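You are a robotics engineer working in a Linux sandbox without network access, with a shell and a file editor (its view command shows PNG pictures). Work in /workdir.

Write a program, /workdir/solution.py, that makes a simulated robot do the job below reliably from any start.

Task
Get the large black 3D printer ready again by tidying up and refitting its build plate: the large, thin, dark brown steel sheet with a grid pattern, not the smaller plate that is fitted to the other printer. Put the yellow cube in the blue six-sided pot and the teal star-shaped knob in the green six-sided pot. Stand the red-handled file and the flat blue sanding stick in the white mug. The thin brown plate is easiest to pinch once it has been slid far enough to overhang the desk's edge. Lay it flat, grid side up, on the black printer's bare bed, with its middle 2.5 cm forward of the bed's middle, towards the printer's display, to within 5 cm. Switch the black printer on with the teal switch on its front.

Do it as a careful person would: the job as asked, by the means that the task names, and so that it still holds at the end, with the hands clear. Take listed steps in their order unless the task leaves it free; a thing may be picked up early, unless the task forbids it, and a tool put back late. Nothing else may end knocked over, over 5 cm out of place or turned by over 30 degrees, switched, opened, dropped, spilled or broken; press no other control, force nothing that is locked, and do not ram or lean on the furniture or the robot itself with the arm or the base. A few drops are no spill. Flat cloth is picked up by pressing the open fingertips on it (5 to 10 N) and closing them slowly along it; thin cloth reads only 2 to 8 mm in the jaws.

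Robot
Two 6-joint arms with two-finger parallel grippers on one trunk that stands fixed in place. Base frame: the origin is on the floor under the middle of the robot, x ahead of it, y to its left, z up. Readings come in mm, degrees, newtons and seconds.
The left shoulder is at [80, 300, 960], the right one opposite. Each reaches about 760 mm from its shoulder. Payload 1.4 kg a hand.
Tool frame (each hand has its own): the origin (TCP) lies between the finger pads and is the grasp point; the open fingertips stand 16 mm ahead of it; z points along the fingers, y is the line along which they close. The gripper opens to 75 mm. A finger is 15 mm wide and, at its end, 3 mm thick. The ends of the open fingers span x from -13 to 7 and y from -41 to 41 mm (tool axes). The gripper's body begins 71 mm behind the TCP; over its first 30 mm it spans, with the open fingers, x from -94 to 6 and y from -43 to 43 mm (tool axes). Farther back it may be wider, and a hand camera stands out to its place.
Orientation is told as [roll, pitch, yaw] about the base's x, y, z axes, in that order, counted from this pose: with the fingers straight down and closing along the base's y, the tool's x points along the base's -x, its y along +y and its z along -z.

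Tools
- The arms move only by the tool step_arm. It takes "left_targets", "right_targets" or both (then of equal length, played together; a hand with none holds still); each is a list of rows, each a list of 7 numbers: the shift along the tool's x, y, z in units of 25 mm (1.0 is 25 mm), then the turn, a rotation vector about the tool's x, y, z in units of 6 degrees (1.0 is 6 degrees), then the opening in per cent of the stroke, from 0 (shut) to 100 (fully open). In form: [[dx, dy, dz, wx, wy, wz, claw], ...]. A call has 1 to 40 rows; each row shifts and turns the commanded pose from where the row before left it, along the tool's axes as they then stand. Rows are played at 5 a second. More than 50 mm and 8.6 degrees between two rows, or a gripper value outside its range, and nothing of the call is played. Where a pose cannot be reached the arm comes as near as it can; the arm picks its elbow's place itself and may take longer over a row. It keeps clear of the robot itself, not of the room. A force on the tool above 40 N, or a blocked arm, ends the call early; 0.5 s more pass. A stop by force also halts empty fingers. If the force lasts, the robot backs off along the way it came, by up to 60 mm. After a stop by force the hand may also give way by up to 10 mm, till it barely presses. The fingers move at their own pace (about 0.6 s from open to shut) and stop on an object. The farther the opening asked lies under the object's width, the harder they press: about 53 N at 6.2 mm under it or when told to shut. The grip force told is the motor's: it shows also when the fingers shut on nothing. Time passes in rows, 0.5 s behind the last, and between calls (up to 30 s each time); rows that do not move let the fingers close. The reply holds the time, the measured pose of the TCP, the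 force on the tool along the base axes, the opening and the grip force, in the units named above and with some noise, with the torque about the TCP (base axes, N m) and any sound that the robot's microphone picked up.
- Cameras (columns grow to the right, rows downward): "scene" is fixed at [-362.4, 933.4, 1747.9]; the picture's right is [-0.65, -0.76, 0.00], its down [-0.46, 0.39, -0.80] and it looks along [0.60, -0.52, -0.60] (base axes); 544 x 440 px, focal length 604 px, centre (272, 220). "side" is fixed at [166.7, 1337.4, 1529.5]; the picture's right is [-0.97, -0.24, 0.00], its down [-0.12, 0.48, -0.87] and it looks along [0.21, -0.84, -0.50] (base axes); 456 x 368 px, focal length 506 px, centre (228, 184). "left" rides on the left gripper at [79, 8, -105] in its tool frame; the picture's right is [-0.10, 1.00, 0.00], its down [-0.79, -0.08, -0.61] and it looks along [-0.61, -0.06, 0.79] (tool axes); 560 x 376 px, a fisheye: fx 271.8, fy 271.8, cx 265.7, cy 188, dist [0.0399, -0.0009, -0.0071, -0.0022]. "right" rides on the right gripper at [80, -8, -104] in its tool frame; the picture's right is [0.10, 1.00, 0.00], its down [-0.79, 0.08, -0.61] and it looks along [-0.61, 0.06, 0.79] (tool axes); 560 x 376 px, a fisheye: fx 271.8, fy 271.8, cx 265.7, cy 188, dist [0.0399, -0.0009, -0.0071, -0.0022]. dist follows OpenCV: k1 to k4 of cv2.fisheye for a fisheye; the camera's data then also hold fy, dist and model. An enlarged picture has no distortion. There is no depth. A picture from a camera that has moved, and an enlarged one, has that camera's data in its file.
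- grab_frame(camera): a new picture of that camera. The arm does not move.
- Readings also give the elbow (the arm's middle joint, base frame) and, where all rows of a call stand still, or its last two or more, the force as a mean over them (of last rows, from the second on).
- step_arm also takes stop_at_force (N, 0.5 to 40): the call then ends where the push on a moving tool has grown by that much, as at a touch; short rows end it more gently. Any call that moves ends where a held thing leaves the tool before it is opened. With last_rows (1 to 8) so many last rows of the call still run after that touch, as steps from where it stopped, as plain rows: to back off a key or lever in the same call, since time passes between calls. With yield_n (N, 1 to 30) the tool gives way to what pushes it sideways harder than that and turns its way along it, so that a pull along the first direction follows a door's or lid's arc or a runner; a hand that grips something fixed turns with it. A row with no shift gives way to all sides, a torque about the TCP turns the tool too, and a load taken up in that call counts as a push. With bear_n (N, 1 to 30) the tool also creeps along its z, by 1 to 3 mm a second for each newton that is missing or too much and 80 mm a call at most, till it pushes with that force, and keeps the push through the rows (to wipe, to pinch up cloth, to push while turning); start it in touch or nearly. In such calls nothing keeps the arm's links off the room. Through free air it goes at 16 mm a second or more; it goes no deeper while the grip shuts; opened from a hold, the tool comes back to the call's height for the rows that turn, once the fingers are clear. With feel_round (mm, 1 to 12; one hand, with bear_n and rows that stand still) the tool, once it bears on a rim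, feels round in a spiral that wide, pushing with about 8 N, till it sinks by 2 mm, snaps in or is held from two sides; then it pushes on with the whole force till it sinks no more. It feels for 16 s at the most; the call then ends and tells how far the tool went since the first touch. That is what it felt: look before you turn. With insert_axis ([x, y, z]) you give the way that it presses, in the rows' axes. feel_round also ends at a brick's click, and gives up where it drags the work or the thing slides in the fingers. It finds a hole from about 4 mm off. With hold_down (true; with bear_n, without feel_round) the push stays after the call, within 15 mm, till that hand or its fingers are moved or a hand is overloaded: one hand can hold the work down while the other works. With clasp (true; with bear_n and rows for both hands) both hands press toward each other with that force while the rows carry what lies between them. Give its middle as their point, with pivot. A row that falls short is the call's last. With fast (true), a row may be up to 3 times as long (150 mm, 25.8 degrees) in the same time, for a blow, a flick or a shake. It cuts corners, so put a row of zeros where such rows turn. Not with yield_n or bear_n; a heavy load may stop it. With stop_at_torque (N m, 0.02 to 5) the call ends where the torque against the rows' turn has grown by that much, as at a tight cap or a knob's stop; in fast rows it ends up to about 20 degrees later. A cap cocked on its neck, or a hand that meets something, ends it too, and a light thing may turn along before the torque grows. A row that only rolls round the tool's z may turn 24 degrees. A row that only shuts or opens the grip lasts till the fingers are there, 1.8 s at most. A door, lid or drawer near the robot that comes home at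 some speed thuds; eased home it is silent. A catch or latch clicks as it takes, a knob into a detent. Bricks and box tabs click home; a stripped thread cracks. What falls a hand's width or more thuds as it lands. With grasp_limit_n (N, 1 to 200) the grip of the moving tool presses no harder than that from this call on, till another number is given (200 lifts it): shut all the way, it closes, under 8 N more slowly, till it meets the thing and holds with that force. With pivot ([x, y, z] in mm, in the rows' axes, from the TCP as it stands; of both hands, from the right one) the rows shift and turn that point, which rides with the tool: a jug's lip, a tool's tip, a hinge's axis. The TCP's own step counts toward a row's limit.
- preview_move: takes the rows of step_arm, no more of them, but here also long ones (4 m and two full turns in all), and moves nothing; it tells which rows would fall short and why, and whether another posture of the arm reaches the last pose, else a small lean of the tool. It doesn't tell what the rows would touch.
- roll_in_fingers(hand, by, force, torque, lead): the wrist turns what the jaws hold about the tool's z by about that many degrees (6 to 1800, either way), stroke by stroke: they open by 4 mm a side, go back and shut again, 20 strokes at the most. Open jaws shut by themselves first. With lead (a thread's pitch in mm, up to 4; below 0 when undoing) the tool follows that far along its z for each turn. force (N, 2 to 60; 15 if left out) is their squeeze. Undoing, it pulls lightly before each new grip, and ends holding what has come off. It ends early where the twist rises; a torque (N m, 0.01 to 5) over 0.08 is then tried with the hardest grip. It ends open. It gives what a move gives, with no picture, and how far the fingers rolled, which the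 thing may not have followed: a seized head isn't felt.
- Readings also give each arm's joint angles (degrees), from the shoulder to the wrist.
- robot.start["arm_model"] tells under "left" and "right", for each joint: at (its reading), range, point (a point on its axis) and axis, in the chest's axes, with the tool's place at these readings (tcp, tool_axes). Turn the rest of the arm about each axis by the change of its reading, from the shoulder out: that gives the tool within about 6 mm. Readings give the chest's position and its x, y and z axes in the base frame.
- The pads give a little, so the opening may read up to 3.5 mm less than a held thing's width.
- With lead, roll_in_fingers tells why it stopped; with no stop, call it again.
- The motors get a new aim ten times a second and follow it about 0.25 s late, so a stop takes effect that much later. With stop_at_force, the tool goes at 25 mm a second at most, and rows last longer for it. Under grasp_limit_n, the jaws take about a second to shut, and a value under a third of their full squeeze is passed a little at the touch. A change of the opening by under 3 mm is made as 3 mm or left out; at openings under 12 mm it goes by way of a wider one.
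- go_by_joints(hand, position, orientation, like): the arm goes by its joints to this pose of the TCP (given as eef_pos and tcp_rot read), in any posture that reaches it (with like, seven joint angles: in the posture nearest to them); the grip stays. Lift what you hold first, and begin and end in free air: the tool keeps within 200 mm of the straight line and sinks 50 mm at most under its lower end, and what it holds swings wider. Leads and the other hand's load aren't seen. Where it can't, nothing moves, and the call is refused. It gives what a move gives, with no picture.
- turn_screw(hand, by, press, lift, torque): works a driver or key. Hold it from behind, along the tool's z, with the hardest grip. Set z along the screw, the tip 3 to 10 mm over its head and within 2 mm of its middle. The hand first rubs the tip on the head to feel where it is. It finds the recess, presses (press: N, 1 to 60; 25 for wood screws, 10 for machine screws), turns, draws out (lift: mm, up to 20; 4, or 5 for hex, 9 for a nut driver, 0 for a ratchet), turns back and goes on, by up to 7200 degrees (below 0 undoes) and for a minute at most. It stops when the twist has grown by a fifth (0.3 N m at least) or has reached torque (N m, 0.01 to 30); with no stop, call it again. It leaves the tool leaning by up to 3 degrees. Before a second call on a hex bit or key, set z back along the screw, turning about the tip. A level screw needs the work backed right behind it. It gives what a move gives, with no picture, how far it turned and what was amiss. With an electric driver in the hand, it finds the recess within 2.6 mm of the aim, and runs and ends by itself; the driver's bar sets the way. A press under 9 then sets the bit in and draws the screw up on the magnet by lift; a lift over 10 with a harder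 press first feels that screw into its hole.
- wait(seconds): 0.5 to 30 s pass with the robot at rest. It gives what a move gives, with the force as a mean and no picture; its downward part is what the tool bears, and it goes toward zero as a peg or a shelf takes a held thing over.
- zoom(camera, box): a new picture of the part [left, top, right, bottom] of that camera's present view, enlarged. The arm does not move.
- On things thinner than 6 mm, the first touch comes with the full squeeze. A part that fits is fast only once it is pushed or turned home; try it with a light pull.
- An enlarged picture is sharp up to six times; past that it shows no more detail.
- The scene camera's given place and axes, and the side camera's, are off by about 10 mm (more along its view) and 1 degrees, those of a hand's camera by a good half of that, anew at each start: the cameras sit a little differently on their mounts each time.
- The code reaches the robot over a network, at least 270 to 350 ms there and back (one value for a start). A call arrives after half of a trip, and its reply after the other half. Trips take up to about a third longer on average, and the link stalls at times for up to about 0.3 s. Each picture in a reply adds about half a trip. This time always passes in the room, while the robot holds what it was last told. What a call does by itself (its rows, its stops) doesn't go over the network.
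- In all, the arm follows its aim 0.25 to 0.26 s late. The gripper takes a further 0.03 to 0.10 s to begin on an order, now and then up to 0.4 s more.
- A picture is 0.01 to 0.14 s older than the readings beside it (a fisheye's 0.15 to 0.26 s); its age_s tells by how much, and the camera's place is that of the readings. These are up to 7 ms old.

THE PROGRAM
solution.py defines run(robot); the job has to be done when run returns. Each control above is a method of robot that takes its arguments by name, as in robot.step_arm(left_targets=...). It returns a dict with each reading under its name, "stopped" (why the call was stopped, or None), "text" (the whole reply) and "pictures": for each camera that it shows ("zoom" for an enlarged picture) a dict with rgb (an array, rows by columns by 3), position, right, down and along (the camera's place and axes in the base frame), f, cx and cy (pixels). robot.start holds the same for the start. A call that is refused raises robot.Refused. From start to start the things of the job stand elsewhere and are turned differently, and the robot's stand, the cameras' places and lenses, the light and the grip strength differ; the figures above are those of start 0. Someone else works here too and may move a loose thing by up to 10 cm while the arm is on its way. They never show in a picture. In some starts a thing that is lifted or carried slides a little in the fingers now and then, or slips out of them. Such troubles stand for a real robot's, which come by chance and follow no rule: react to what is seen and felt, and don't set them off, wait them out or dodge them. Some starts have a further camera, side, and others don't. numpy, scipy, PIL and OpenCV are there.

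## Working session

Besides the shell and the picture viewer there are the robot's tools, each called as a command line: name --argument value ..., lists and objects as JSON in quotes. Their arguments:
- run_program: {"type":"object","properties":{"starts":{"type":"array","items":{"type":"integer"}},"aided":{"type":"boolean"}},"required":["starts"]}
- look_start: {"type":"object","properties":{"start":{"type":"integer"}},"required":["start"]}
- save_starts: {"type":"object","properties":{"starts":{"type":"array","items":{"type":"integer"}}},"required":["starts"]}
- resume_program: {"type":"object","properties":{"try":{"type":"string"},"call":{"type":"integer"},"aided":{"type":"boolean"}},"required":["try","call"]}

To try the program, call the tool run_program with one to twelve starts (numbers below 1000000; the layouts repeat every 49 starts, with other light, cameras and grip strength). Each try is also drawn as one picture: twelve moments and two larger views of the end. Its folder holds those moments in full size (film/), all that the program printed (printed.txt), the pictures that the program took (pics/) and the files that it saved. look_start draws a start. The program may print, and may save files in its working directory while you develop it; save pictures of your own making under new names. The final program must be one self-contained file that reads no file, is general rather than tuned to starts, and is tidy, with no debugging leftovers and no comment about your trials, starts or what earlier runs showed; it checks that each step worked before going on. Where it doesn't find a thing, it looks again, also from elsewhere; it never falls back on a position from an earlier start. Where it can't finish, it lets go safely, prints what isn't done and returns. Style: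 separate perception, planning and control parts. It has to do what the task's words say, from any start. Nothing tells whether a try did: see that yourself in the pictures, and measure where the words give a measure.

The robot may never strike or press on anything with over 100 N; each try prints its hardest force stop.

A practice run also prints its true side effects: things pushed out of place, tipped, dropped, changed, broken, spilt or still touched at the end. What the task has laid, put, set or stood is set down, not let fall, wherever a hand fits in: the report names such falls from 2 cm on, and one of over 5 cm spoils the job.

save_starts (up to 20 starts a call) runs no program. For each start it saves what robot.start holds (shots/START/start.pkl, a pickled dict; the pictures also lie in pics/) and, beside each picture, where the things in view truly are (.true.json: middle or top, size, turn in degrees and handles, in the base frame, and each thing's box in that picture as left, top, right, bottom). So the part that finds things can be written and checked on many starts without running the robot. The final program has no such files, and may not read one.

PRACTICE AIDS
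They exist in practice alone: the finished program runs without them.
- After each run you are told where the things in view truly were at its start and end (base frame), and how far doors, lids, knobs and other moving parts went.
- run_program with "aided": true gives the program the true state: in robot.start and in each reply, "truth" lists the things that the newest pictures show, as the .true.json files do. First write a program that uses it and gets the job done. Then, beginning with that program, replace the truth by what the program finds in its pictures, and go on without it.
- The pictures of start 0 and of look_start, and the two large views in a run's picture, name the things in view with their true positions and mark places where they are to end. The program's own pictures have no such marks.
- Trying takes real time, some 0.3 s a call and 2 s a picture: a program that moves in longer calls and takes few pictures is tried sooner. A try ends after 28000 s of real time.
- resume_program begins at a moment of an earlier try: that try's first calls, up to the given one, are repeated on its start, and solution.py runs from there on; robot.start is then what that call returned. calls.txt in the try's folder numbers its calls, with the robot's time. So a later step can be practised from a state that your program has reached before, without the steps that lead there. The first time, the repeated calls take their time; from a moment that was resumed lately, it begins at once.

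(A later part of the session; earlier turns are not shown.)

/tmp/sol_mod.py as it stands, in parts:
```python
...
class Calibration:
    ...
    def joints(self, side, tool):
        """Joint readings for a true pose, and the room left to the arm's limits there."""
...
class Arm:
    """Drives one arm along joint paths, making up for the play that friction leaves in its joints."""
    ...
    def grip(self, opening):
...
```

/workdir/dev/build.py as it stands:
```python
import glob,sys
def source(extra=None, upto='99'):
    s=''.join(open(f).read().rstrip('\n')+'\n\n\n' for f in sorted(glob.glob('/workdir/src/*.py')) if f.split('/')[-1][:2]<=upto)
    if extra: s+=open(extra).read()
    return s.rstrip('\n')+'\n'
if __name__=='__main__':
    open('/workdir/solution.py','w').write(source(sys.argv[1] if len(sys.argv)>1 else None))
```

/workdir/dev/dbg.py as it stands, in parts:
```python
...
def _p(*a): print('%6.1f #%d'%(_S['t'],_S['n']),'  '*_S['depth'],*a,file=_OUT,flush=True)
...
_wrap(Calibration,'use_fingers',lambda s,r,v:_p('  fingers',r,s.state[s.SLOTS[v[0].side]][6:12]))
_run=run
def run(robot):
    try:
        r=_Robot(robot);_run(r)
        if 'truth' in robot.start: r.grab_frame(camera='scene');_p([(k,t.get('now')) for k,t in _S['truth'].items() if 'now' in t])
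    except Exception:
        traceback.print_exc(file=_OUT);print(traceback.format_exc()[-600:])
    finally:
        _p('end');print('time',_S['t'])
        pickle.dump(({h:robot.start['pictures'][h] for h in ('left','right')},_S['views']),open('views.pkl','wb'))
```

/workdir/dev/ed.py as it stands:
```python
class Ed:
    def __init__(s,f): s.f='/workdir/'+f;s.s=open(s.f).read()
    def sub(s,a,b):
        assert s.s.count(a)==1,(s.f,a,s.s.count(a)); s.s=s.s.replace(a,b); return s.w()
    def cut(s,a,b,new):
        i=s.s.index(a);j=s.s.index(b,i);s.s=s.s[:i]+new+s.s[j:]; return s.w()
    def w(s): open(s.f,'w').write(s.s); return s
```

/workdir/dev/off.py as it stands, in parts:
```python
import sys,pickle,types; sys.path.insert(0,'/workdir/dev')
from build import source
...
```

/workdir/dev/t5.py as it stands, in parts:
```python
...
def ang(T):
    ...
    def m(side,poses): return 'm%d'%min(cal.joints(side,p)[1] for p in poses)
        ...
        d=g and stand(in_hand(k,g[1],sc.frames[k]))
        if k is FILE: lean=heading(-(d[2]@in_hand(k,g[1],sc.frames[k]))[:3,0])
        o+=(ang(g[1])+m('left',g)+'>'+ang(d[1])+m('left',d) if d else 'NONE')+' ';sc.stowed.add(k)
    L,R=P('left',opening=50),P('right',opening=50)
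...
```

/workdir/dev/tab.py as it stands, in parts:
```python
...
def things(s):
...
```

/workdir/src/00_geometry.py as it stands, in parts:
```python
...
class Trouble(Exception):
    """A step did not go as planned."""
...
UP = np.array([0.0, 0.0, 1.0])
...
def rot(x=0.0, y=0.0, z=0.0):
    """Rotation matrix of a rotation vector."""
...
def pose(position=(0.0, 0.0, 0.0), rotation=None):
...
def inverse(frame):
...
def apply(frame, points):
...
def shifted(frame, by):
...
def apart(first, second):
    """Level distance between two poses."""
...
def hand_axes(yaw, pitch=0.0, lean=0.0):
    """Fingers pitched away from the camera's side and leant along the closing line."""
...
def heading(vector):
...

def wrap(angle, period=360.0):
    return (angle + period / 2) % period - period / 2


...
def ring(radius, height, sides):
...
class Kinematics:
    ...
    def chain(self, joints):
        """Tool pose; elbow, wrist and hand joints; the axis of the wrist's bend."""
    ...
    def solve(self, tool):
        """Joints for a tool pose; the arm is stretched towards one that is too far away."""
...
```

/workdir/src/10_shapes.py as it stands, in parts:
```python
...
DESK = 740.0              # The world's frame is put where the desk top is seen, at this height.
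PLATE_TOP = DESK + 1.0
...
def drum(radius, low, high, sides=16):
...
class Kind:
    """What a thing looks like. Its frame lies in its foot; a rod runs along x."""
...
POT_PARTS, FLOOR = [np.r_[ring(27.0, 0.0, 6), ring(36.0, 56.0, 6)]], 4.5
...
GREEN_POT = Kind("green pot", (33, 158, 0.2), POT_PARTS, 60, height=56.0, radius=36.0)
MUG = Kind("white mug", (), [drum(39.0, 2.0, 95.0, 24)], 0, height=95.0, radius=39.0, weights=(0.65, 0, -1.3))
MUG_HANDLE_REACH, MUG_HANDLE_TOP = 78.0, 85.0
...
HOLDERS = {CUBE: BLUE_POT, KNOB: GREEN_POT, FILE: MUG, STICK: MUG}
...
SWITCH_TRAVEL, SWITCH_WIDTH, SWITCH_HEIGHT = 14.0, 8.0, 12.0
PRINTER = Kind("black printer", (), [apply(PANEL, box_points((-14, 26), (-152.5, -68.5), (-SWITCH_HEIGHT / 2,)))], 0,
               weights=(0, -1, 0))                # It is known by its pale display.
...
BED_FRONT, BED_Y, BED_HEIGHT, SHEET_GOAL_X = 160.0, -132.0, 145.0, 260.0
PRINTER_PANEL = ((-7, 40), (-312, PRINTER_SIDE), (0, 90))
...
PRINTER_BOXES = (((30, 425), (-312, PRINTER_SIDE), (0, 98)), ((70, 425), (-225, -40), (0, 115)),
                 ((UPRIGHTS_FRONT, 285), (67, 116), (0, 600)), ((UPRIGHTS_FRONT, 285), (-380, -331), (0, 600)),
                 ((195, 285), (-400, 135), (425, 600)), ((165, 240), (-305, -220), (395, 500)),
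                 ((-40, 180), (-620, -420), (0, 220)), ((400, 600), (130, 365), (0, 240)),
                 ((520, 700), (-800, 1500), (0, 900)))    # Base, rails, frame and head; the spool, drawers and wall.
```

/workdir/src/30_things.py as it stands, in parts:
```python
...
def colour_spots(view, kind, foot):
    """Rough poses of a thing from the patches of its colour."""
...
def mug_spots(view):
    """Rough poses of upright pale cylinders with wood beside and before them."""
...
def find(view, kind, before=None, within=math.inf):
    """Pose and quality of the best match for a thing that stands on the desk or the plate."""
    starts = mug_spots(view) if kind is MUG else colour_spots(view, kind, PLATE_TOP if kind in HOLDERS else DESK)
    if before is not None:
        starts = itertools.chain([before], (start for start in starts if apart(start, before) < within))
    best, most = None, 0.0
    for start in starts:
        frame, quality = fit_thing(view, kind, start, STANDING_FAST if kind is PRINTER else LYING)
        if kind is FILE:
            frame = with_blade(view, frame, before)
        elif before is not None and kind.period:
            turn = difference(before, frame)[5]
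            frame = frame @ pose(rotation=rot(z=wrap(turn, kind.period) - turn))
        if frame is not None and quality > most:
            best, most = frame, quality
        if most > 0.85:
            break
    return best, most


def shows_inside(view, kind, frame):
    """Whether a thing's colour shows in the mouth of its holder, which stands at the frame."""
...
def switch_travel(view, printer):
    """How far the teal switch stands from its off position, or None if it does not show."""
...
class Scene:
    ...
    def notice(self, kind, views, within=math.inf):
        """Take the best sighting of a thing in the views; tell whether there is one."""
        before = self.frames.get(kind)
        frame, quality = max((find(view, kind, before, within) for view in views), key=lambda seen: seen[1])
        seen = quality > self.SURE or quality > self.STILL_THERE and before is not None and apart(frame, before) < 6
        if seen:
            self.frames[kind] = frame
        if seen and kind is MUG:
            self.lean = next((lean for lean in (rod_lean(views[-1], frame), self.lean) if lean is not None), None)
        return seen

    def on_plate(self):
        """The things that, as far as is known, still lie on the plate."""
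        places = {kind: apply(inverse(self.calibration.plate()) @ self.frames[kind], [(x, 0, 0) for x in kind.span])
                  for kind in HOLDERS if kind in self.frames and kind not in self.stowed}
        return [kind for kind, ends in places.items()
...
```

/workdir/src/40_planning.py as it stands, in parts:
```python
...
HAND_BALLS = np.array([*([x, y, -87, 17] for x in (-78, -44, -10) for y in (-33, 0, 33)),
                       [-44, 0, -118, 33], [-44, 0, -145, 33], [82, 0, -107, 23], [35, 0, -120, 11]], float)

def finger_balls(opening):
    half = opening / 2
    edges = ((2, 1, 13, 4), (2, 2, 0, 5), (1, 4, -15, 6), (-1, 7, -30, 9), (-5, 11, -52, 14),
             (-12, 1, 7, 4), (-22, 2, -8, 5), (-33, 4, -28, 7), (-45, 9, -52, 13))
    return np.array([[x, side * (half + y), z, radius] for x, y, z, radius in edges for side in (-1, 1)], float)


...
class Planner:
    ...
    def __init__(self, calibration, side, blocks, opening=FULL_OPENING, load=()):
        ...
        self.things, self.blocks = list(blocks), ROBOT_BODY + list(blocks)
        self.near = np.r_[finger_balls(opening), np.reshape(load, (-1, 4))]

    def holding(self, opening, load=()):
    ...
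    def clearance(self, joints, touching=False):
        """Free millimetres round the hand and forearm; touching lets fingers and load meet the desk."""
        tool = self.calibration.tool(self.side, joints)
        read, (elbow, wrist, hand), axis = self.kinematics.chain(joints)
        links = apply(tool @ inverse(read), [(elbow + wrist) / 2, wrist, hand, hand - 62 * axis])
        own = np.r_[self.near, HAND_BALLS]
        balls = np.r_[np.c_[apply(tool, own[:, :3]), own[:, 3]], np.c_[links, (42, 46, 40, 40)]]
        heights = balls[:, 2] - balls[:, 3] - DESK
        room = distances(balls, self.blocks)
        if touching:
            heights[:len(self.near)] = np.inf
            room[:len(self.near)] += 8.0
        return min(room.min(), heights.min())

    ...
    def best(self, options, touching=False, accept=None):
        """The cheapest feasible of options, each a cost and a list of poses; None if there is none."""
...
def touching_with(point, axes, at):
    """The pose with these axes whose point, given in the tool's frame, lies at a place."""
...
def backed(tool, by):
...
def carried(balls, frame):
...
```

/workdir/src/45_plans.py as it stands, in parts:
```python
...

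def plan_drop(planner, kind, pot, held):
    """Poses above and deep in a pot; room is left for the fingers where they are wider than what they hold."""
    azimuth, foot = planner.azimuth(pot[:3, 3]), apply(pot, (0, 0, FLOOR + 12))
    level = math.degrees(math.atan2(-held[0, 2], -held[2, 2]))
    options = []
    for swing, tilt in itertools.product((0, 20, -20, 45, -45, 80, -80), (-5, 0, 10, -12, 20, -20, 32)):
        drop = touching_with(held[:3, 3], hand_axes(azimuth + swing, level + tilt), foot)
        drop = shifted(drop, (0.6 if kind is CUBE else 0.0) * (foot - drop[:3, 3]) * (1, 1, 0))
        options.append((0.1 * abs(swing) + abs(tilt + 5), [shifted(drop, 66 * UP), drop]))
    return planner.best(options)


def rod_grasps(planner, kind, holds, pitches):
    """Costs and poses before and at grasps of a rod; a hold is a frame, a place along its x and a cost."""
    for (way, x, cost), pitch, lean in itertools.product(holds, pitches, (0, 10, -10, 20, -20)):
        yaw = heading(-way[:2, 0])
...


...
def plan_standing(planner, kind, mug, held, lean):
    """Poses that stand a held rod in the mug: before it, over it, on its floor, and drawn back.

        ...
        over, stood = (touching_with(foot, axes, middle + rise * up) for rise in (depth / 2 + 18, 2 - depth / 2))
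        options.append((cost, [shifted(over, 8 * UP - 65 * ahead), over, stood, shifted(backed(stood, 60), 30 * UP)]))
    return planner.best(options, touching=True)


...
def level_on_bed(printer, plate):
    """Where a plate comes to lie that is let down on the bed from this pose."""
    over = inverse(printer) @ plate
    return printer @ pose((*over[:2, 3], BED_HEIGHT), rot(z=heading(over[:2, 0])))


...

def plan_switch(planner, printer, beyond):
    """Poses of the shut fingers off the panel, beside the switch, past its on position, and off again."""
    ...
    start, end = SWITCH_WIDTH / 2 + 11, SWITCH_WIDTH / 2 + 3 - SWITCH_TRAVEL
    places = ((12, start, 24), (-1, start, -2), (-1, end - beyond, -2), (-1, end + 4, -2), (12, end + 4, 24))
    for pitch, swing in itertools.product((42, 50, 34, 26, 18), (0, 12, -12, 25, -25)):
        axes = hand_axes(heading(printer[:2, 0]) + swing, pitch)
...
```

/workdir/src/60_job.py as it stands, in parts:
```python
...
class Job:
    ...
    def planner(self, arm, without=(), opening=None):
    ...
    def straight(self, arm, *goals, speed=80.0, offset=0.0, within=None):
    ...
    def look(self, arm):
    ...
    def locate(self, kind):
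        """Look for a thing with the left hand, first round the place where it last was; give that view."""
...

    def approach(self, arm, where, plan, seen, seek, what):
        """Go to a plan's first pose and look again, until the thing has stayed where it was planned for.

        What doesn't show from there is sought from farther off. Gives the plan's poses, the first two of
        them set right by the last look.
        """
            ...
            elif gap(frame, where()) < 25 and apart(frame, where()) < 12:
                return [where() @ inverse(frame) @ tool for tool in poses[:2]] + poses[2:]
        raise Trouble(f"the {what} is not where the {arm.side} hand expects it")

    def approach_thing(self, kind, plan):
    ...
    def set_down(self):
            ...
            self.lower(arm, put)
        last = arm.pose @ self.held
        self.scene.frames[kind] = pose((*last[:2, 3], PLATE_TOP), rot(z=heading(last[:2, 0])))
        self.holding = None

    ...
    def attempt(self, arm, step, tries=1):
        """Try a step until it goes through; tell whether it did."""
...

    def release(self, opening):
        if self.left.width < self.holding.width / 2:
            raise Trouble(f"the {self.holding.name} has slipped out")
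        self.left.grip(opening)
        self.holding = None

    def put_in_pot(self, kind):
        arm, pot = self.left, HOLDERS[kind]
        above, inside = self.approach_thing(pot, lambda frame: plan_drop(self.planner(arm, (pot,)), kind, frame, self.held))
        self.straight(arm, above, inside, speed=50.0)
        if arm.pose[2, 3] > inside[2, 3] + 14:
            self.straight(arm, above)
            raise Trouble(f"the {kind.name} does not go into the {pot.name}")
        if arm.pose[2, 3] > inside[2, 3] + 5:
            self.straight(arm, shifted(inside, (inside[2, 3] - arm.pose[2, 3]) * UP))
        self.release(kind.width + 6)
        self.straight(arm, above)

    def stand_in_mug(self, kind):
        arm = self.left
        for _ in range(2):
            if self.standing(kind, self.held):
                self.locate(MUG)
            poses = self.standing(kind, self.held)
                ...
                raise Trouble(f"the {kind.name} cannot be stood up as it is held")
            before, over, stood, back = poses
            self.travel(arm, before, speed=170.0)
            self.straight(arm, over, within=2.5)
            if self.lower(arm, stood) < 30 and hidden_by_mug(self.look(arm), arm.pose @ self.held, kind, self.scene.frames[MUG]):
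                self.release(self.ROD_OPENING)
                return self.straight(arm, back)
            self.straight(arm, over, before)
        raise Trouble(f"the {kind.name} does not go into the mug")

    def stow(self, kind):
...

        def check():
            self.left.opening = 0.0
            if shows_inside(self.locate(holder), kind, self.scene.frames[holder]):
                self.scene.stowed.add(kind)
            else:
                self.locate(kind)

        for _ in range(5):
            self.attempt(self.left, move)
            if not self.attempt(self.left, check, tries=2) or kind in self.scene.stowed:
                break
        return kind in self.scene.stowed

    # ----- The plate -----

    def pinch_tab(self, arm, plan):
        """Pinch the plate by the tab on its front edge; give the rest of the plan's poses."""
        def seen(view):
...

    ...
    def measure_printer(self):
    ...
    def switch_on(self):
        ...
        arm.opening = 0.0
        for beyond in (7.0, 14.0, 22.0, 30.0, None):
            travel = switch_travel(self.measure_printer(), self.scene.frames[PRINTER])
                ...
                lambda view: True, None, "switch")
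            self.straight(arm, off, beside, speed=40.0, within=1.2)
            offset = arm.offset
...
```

```bash
cd /workdir; cat > /tmp/e.py <<'EOF'
import sys;sys.path.insert(0,'/workdir/dev')
from ed import Ed
e=Ed('src/10_shapes.py')
e.sub('''MUG = Kind("white mug", (), [drum(39.0, 2.0, 95.0, 24)], 0, height=95.0, radius=39.0, weights=(0.65, 0, -1.3))''',
'''MUG = Kind("white mug", (), [np.r_[ring(34.5, 0.0, 24), drum(39.3, 5.0, 95.0, 24)]], 0,
           height=95.0, radius=39.0, weights=(0.65, 0, -1.3))''')
e=Ed('src/00_geometry.py')
e.sub('''def wrap(angle''','''def level(frame, height):
    """The frame put upright at a height, with its place and heading kept."""
    return pose((*frame[:2, 3], height), rot(z=heading(frame[:2, 0])))


def wrap(angle''')
e=Ed('src/30_things.py')
e.sub('''    starts = mug_spots(view) if kind is MUG else colour_spots(view, kind, PLATE_TOP if kind in HOLDERS else DESK)
    if before is not None:
        starts = itertools.chain([before], (start''','''    foot = PLATE_TOP if kind in HOLDERS else DESK
    starts = mug_spots(view) if kind is MUG else colour_spots(view, kind, foot)
    if before is not None:
        starts = itertools.chain([level(before, foot)], (start''')
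e.sub('''        if seen:
            self.frames[kind] = frame
''','''        seen = seen and (kind is PRINTER or not self.in_furniture(shifted(frame, (kind.radius / 2, 0, 20))))
        if seen:
            self.frames[kind] = frame
''')
e.sub('''    def on_plate(self):''','''    def in_furniture(self, frame):
        place = apply(inverse(self.frames[PRINTER]), frame[:3, 3])
        return any(all(low < at < high for at, (low, high) in zip(place, box)) for box in PRINTER_BOXES)

    def on_plate(self):''')
e=Ed('src/40_planning.py')
e.sub('''    edges = ((2, 1, 13, 4), (2, 2, 0, 5), (1, 4, -15, 6), (-1, 7, -30, 9), (-5, 11, -52, 14),
             (-12, 1, 7, 4), (-22, 2, -8, 5), (-33, 4, -28, 7), (-45, 9, -52, 13))
''','''    edges = ((2, 1, 13, 4), (-12, 1, 7, 4), (2, 2, 0, 5), (-22, 2, -8, 5), (1, 4, -15, 6),
             (-1, 7, -30, 9), (-33, 4, -28, 7), (-40, 6, -40, 9), (-5, 11, -52, 14), (-45, 9, -52, 13), (-57, 9, -66, 13))
''')
e.sub('''        self.near = np.r_[finger_balls(opening), np.reshape(load, (-1, 4))]
''','''        self.balls = np.r_[np.reshape(load, (-1, 4)), finger_balls(opening), HAND_BALLS]
        self.foremost = len(load) + FINGERTIP_BALLS
''')
e.sub('''        own = np.r_[self.near, HAND_BALLS]
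        balls = np.r_[np.c_[apply(tool, own[:, :3]), own[:, 3]], np.c_[links, (42, 46, 40, 40)]]
''','''        balls = np.r_[carried(self.balls, tool), np.c_[links, (42, 46, 40, 40)]]
''')
e.sub('''            heights[:len(self.near)] = np.inf
            room[:len(self.near)] += 8.0
''','''            heights[:-len(HAND_BALLS) - len(links)] = np.inf
            room[:self.foremost] += 8.0
''')
e.sub('''

def finger_balls''','''FINGERTIP_BALLS = 10      # So many of the fingers' balls, the first ones, stand for their tips.


def finger_balls''')
e.sub("touching lets fingers and load meet the desk.","touching lets fingers and load come close to things.")
e=Ed('src/45_plans.py')
e.cut("def plan_drop","def rod_grasps",'''def plan_drop(planner, kind, pot, held):
    """Poses above a pot, and as deep in it as the fingers can still open. They are slimmest at a pitch of 15."""
    azimuth, foot = planner.azimuth(pot[:3, 3]), apply(pot, (0, 0, FLOOR + 10))
    pitch_for_level = math.degrees(math.atan2(-held[0, 2], -held[2, 2]))
    options = []
    for swing, pitch in itertools.product((0, 20, -20, 45, -45, 80, -80), (15, 8, 22, 0, 30, 40, 52)):
        drop = touching_with(held[:3, 3], hand_axes(azimuth + swing, pitch), foot)
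        lowest = pot[2, 3] + kind.width + 25 + 0.3 * abs(pitch - 15)
        drop = shifted(drop, max(0.0, lowest - drop[2, 3]) * UP)
        options.append((0.1 * abs(swing) + abs(pitch - 15) + 0.4 * abs(pitch - pitch_for_level),
                        [shifted(drop, 62 * UP), drop]))
    return planner.best(options)


''')
e.sub('''"""Poses that stand a held rod in the mug: before it, over it, on its floor, and drawn back.''','''"""Poses that stand a held rod in the mug: before it, high and low over it, on its floor, and drawn back.''')
e.sub('''        options.append((cost, [shifted(over, 8 * UP - 65 * ahead), over, stood, shifted(backed(stood, 60), 30 * UP)]))
''','''        high = shifted(over, (8 if lean is None else 42) * UP)
        options.append((cost, [shifted(high, -65 * ahead), high, over, stood, shifted(backed(stood, 60), 30 * UP)]))
''')
e.sub('''    over = inverse(printer) @ plate
    return printer @ pose((*over[:2, 3], BED_HEIGHT), rot(z=heading(over[:2, 0])))
''','''    return printer @ level(inverse(printer) @ plate, BED_HEIGHT)
''')
e.sub('''def plan_switch(planner, printer, beyond):''','''def plan_switch(planner, printer, beyond, deeper):''')
e.sub('''    places = ((12, start, 24), (-1, start, -2), (-1, end - beyond, -2), (-1, end + 4, -2), (12, end + 4, 24))
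''','''    places = ((12, start, 24), *((-1, y, -2 - deeper) for y in (start, end - beyond, end + 4)), (12, end + 4, 24))
''')
e=Ed('src/60_job.py')
e.sub('''        last = arm.pose @ self.held
        self.scene.frames[kind] = pose((*last[:2, 3], PLATE_TOP), rot(z=heading(last[:2, 0])))
''','''        self.scene.frames[kind] = level(arm.pose @ self.held, PLATE_TOP)
''')
e.cut("    def release(self","    def stand_in_mug",'''    def release(self, opening):
        """Let go of the held thing in its holder."""
        arm, kind = self.left, self.holding
        if arm.width < kind.width / 2:
            raise Trouble(f"the {kind.name} has slipped out")
        self.holding = None
        self.scene.stowed.add(kind)
        self.scene.frames[kind] = level(arm.pose @ self.held, PLATE_TOP)
        arm.grip(opening)
        if arm.width < opening - 2:
            arm.grip(arm.width - 3)

    def put_in_pot(self, kind):
        arm, pot = self.left, HOLDERS[kind]
        above, inside = self.approach_thing(pot, lambda frame: plan_drop(self.planner(arm, (pot,)), kind, frame, self.held))
        self.straight(arm, above, inside, speed=50.0)
        if arm.pose[2, 3] > inside[2, 3] + 12:
            self.straight(arm, above)
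            raise Trouble(f"the {kind.name} does not go into the {pot.name}")
        self.release(kind.width + 5)
        self.straight(arm, above)

''')
e.sub('''            before, over, stood, back = poses
            self.travel(arm, before, speed=170.0)
            self.straight(arm, over, within=2.5)
''','''            before, high, over, stood, back = poses
            self.travel(arm, before, speed=170.0)
            self.straight(arm, high, over, within=2.5)
''')
e.sub("self.straight(arm, over, before)","self.straight(arm, over, high, before)")
e.cut("        def check():","    # ----- The plate",'''        def check():
            self.left.opening = 0.0
            if not shows_inside(self.locate(holder), kind, self.scene.frames[holder]):
                self.locate(kind)
                if apart(self.scene.frames[kind], self.scene.frames[holder]) > holder.radius / 2:
                    return self.scene.stowed.discard(kind)
            self.scene.stowed.add(kind)

        for _ in range(5):
            self.attempt(self.left, move)
            if not self.attempt(self.left, check, tries=2):
                return False
            if kind in self.scene.stowed:
                return True
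        return False

''')
e.cut("        for beyond in (7.0","            self.straight(arm, off, beside",'''        for push in ((7.0, 0.0), (13.0, 2.0), (20.0, 4.0), (28.0, 6.0), None):
            travel = switch_travel(self.measure_printer(), self.scene.frames[PRINTER])
            if travel is not None and travel > SWITCH_TRAVEL - 3.5:
                return
            if push is None:
                break
            off, beside, past, eased, away = self.approach(
                arm, lambda: self.scene.frames[PRINTER],
                lambda printer: plan_switch(self.planner(arm, (PRINTER_PANEL,)), printer, *push),
                lambda view: self.scene.notice(PRINTER, [view], within=40), self.measure_printer, "switch")
''')
e.sub("return [where() @ inverse(frame) @ tool for tool in poses[:2]] + poses[2:]","return [where() @ inverse(frame) @ tool if index < fixed else tool for index, tool in enumerate(poses)]")
e.sub("def approach(self, arm, where, plan, seen, seek, what):","def approach(self, arm, where, plan, seen, seek, what, fixed=2):")
e.sub('''Gives the plan's poses, the first two of
        them set right by the last look.''','''Gives the plan's poses, so many of them
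        as are fixed to the thing set right by the last look.''')
e.sub('self.measure_printer, "switch")','self.measure_printer, "switch", fixed=5)')
e=Ed('dev/dbg.py')
e.sub("_run=run\n",'''_J=[]
_fo=Arm.follow
def _follow(s,path,speed=180.0,offset=0.0):
    q0=s.joints.copy();w0=s.way.copy();a0=s.kinematics.solve(s.aim);_fo(s,path,speed,offset)
    j=_S['job'];_J.append(dict(n=_S['n'],side=s.side,q0=q0,w0=w0,a0=a0,path=np.array(path),aim=s.kinematics.solve(s.aim),q=s.joints.copy(),way=s.way.copy(),speed=speed,offset=offset,hold=bool(j.holding and s.side=='left' or j.way_back),F=s.reply[s.side+'_force']))
Arm.follow=_follow
_run=run
''')
e.sub("        _p('end');","        pickle.dump(_J,open('joints.pkl','wb'));_p('end');")
e=Ed('dev/t5.py')
e.sub("pr,8);","pr,8,0);").sub("(d[2]@in_hand","(d[3]@in_hand").sub("'>'+ang(d[1])+m('left',d)","'>'+ang(d[2])+m('left',d)")
EOF
python3 /tmp/e.py; python3 dev/t5.py | cut -c1-175
```

```text
0 0/20>15/14 -14/20>28/14 90/-9m29>17/81m37 -90/-18m19>17/72m55 | -90/0m45 -120,220 90/0m9 short 0 lean 1 0/38 | 0/42 0.1s
1 0/20>-7/14 -26/20>6/14 90/-9m10>36/81m31 90/-9m14>54/81m14 | -90/0m36 -120,205 90/0m6 short 12 lean 4 0/38 | 0/42 0.2s
2 0/20>34/14 -4/20>20/14 90/-18m37>7/72m54 -90/-18m22>7/72m46 | -90/0m44 -120,220 90/12m9 short 1 lean 7 0/38 | 0/42 0.2s
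3 0/20>5/14 -24/20>15/14 90/-18m17>0/72m52 90/-18m20>0/72m55 | -90/12m16 -120,220 90/-22m8 short 12 lean 1 0/38 | 0/42 0.2s
4 0/20>19/14 -16/20>13/22 90/-18m26>-16/72m51 90/-18m27>0/72m45 | -90/0m38 -120,220 90/24m8 short 39 lean 7 0/38 | 0/42 0.3s
5 0/20>34/14 -2/20>20/14 90/-18m34>6/72m54 -90/-18m25>6/72m51 | -90/0m41 -120,220 90/12m10 short 1 lean 7 0/38 | 0/42 0.2s
6 0/20>6/14 -15/20>19/15 90/-9m25>27/81m42 90/-9m26>27/81m38 | -90/0m29 -120,220 90/0m6 short 39 lean 7 0/38 | 0/42 0.4s
7 0/20>41/14 -3/20>19/14 90/-18m35>11/72m44 -90/-18m23>11/72m48 | -90/0m35 -120,220 90/0m7 short 12 lean 4 0/38 | 0/42 0.2s
8 0/20>34/14 -6/20>20/14 90/-18m37>7/72m38 -90/-18m19>7/72m43 | -90/0m41 -120,220 90/12m10 short 1 lean 7 0/38 | 0/42 0.2s
9 0/20>20/14 -24/20>7/14 90/-18m19>38/72m28 90/-18m22>38/72m42 | -90/0m45 -120,220 90/0m9 short 0 lean 1 0/38 | 0/42 0.1s
10 0/20>33/21 0/19>22/14 90/-9m29>37/81m26 -90/-18m15>37/72m27 | -90/0m35 -120,220 90/12m9 short 27 lean 10 0/38 | 0/42 0.4s
11 0/20>31/14 -11/20>22/14 90/-18m40>19/72m52 -90/-18m24>19/72m49 | -90/0m44 -120,220 90/0m9 short 0 lean 1 0/38 | 0/42 0.1s
12 0/20>9/14 -26/29>-2/14 90/-18m12>-6/80m27 90/-18m15>-6/80m33 | -90/0m28 -120,220 90/-12m5 short 0 lean 4 0/38 | 0/42 0.2s
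13 0/20>6/15 -21/20>4/21 90/-18m21>-2/72m36 90/-18m24>-2/72m41 | -90/0m41 -120,220 90/12m10 short 1 lean 7 0/38 | 0/42 0.2s
14 0/20>36/14 -7/20>28/14 90/-18m38>15/72m55 -90/-18m18>15/72m52 | -90/0m41 -120,220 90/12m10 short 1 lean 7 0/38 | 0/42 0.2s
15 0/20>25/14 -6/20>27/14 90/-9m41>9/81m30 -90/-18m28>9/72m47 | -90/0m40 -120,220 90/0m9 short 0 lean 1 0/38 | 0/42 0.1s
16 0/20>28/14 -9/20>68/14 90/-18m42>17/72m42 -90/-18m26>17/72m39 | -90/0m40 -120,220 90/0m11 short 0 lean 1 0/38 | 0/42 0.1s
17 0/20>24/14 -8/20>26/14 90/-9m38>57/81m33 -90/-18m26>57/72m41 | -90/0m42 -120,220 90/0m9 short 0 lean 1 0/38 | 0/42 0.1s
18 0/20>37/14 -11/20>23/14 90/-18m39>9/72m52 -90/-18m23>9/72m49 | -90/0m40 -120,220 90/0m11 short 0 lean 1 0/38 | 0/42 0.1s
19 0/20>1/14 -25/20>18/14 90/-18m20>27/72m49 -90/-18m14>27/72m44 | -90/0m15 -120,220 90/-22m6 short 0 lean 1 0/38 | 0/25 0.2s
20 0/20>23/14 -6/20>41/39 90/-18m31>2/72m40 90/-18m18>2/72m44 | -90/0m40 -120,220 90/24m8 short 39 lean 7 0/38 | 0/42 0.3s
21 0/20>11/14 -16/20>17/15 90/-18m27>0/72m44 90/-18m28>0/72m48 | -90/0m39 -120,220 90/12m10 short 1 lean 7 0/38 | 0/42 0.2s
22 0/20>42/14 0/20>34/14 90/-18m37>12/72m49 90/-18m30>12/72m53 | -90/0m37 -120,220 90/0m9 short 0 lean 1 0/38 | 0/42 0.1s
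23 0/20>28/14 -6/20>17/14 90/-18m37>30/72m41 -90/-18m20>30/72m54 | -90/0m35 -120,220 90/0m7 short 12 lean 4 0/38 | 0/42 0.2s
24 0/20>40/14 -5/19>29/14 90/-18m41>21/72m49 -90/-18m30>21/72m47 | -90/0m40 -120,220 90/0m9 short 0 lean 1 0/38 | 0/42 0.1s
25 0/20>17/14 -21/20>9/14 90/-18m24>11/72m54 90/-18m26>11/72m54 | -90/0m24 -120,220 90/0m8 short 0 lean 1 0/38 | 0/42 0.1s
26 0/20>0/14 -25/20>7/14 90/-18m14>2/72m20 90/-18m17>2/72m27 | -90/12m16 -120,220 90/-22m8 short 12 lean 1 0/38 | 0/42 0.2s
27 0/20>28/14 -9/20>23/29 90/-18m38>7/72m55 -90/-18m14>7/72m52 | -90/0m35 -120,220 90/0m7 short 12 lean 4 0/38 | 0/42 0.1s
28 0/20>33/14 -8/20>24/22 90/-18m39>11/72m26 -90/-18m17>11/72m32 | -90/0m45 -120,220 90/12m9 short 1 lean 7 0/38 | 0/42 0.1s
29 0/20>29/14 -6/19>28/14 90/-18m42>8/72m47 -90/-18m28>8/72m45 | -90/0m40 -120,220 90/0m9 short 0 lean 1 0/38 | 0/42 0.1s
30 0/20>17/14 -21/20>8/22 90/-18m20>16/72m19 90/-18m23>1/72m14 | -90/0m41 -120,205 90/12m10 short 1 lean 7 0/38 | 0/42 0.2s
31 0/20>21/14 -13/20>17/29 90/-18m32>2/80m28 90/-18m25>2/80m34 | -90/0m35 -120,220 90/12m9 short 27 lean 10 0/38 | 0/42 0.3s
32 0/20>9/14 -16/20>22/14 90/-18m26>33/72m54 -90/-9m13>68/81m17 | -90/0m35 -120,220 90/0m7 short 12 lean 4 0/38 | 0/42 0.2s
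33 0/20>31/14 -8/20>25/14 90/-18m39>38/72m37 -90/-18m16>38/72m50 | -90/0m41 -120,220 90/12m10 short 1 lean 7 0/38 | 0/42 0.2s
34 0/29>-7/14 -27/29>2/14 90/-18m10>-11/72m26 90/-18m13>-28/72m27 | -90/0m24 -120,215 90/0m7 short 39 lean 7 0/38 | 0/42 0.4s
35 0/20>19/14 -17/20>5/14 90/-18m27>11/72m38 -90/-9m11>11/81m39 | -90/0m28 -120,220 90/-12m5 short 0 lean 4 0/38 | 0/42 0.2s
36 0/20>28/14 -9/20>26/22 90/-18m39>19/72m31 -90/-18m15>19/72m36 | -90/0m41 -120,220 90/12m10 short 1 lean 7 0/38 | 0/42 0.2s
37 0/20>17/14 -14/20>12/14 90/-18m32>1/72m55 -90/-9m17>1/81m36 | -90/0m41 -120,220 90/12m10 short 1 lean 7 0/38 | 0/42 0.2s
38 0/20>15/14 -21/19>24/14 90/-18m24>12/72m44 -90/-18m8>12/72m42 | -90/0m24 -120,220 90/0m8 short 0 lean 1 0/38 | 0/42 0.1s
39 0/20>36/14 -6/19>31/14 90/-18m42>7/72m52 -90/-18m29>7/72m50 | -90/0m40 -120,220 90/0m9 short 0 lean 1 0/38 | 0/42 0.1s
40 0/20>10/14 -22/20>0/14 90/-18m19>4/72m28 90/-9m19>4/81m42 | -90/0m40 -120,220 90/12m10 short 1 lean 7 0/38 | 0/42 0.2s
41 0/20>4/14 -20/20>15/14 90/-9m20>5/81m38 -90/-18m9>5/72m53 | -90/0m40 -120,220 90/0m11 short 0 lean 1 0/38 | 0/42 0.1s
42 0/20>28/14 -4/20>19/14 90/-18m36>6/72m36 -90/-18m22>-10/72m37 | -90/0m41 -120,220 90/12m10 short 1 lean 7 0/38 | 0/42 0.2s
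43 0/20>23/14 -14/19>18/14 90/-18m35>12/72m52 -90/-18m20>27/72m52 | -90/0m24 -120,220 90/0m8 short 0 lean 1 0/38 | 0/42 0.1s
44 0/29>9/22 -15/29>-7/52 90/-18m27>-1/80m18 90/-18m17>-1/80m26 | -90/0m34 -120,220 90/12m9 short 27 lean 10 0/38 | 0/42 0.3s
45 0/20>28/14 -5/20>32/22 90/-18m37>17/72m23 -90/-18m20>17/72m29 | -90/0m41 -120,220 90/12m10 short 1 lean 7 0/38 | 0/42 0.2s
46 0/20>28/14 -20/20>17/14 90/-18m26>4/72m52 -90/-18m10>4/72m55 | -90/0m24 -120,220 90/0m8 short 0 lean 1 0/38 | 0/42 0.1s
47 0/20>25/14 -7/20>29/14 90/-9m39>11/81m27 -90/-18m27>11/72m44 | -90/0m41 -120,220 90/0m9 short 0 lean 1 0/38 | 0/42 0.1s
48 0/20>-5/14 -28/20>0/14 90/-18m10>-9/72m41 90/-9m11>-9/81m38 | -90/0m34 -120,220 90/0m7 short 12 lean 4 0/38 | 0/42 0.1s
```

```bash
cd /workdir; cat > /tmp/e.py <<'EOF'
import sys;sys.path.insert(0,'/workdir/dev')
from ed import Ed
e=Ed('src/30_things.py')
e.sub('''        place = apply(inverse(self.frames[PRINTER]), frame[:3, 3])
''','''        if PRINTER not in self.frames:
            return False
        place = apply(inverse(self.frames[PRINTER]), frame[:3, 3])
''')
EOF
python3 /tmp/e.py; python3 dev/build.py dev/dbg.py; python3 -c "import solution"
```

```text
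(no output)
```

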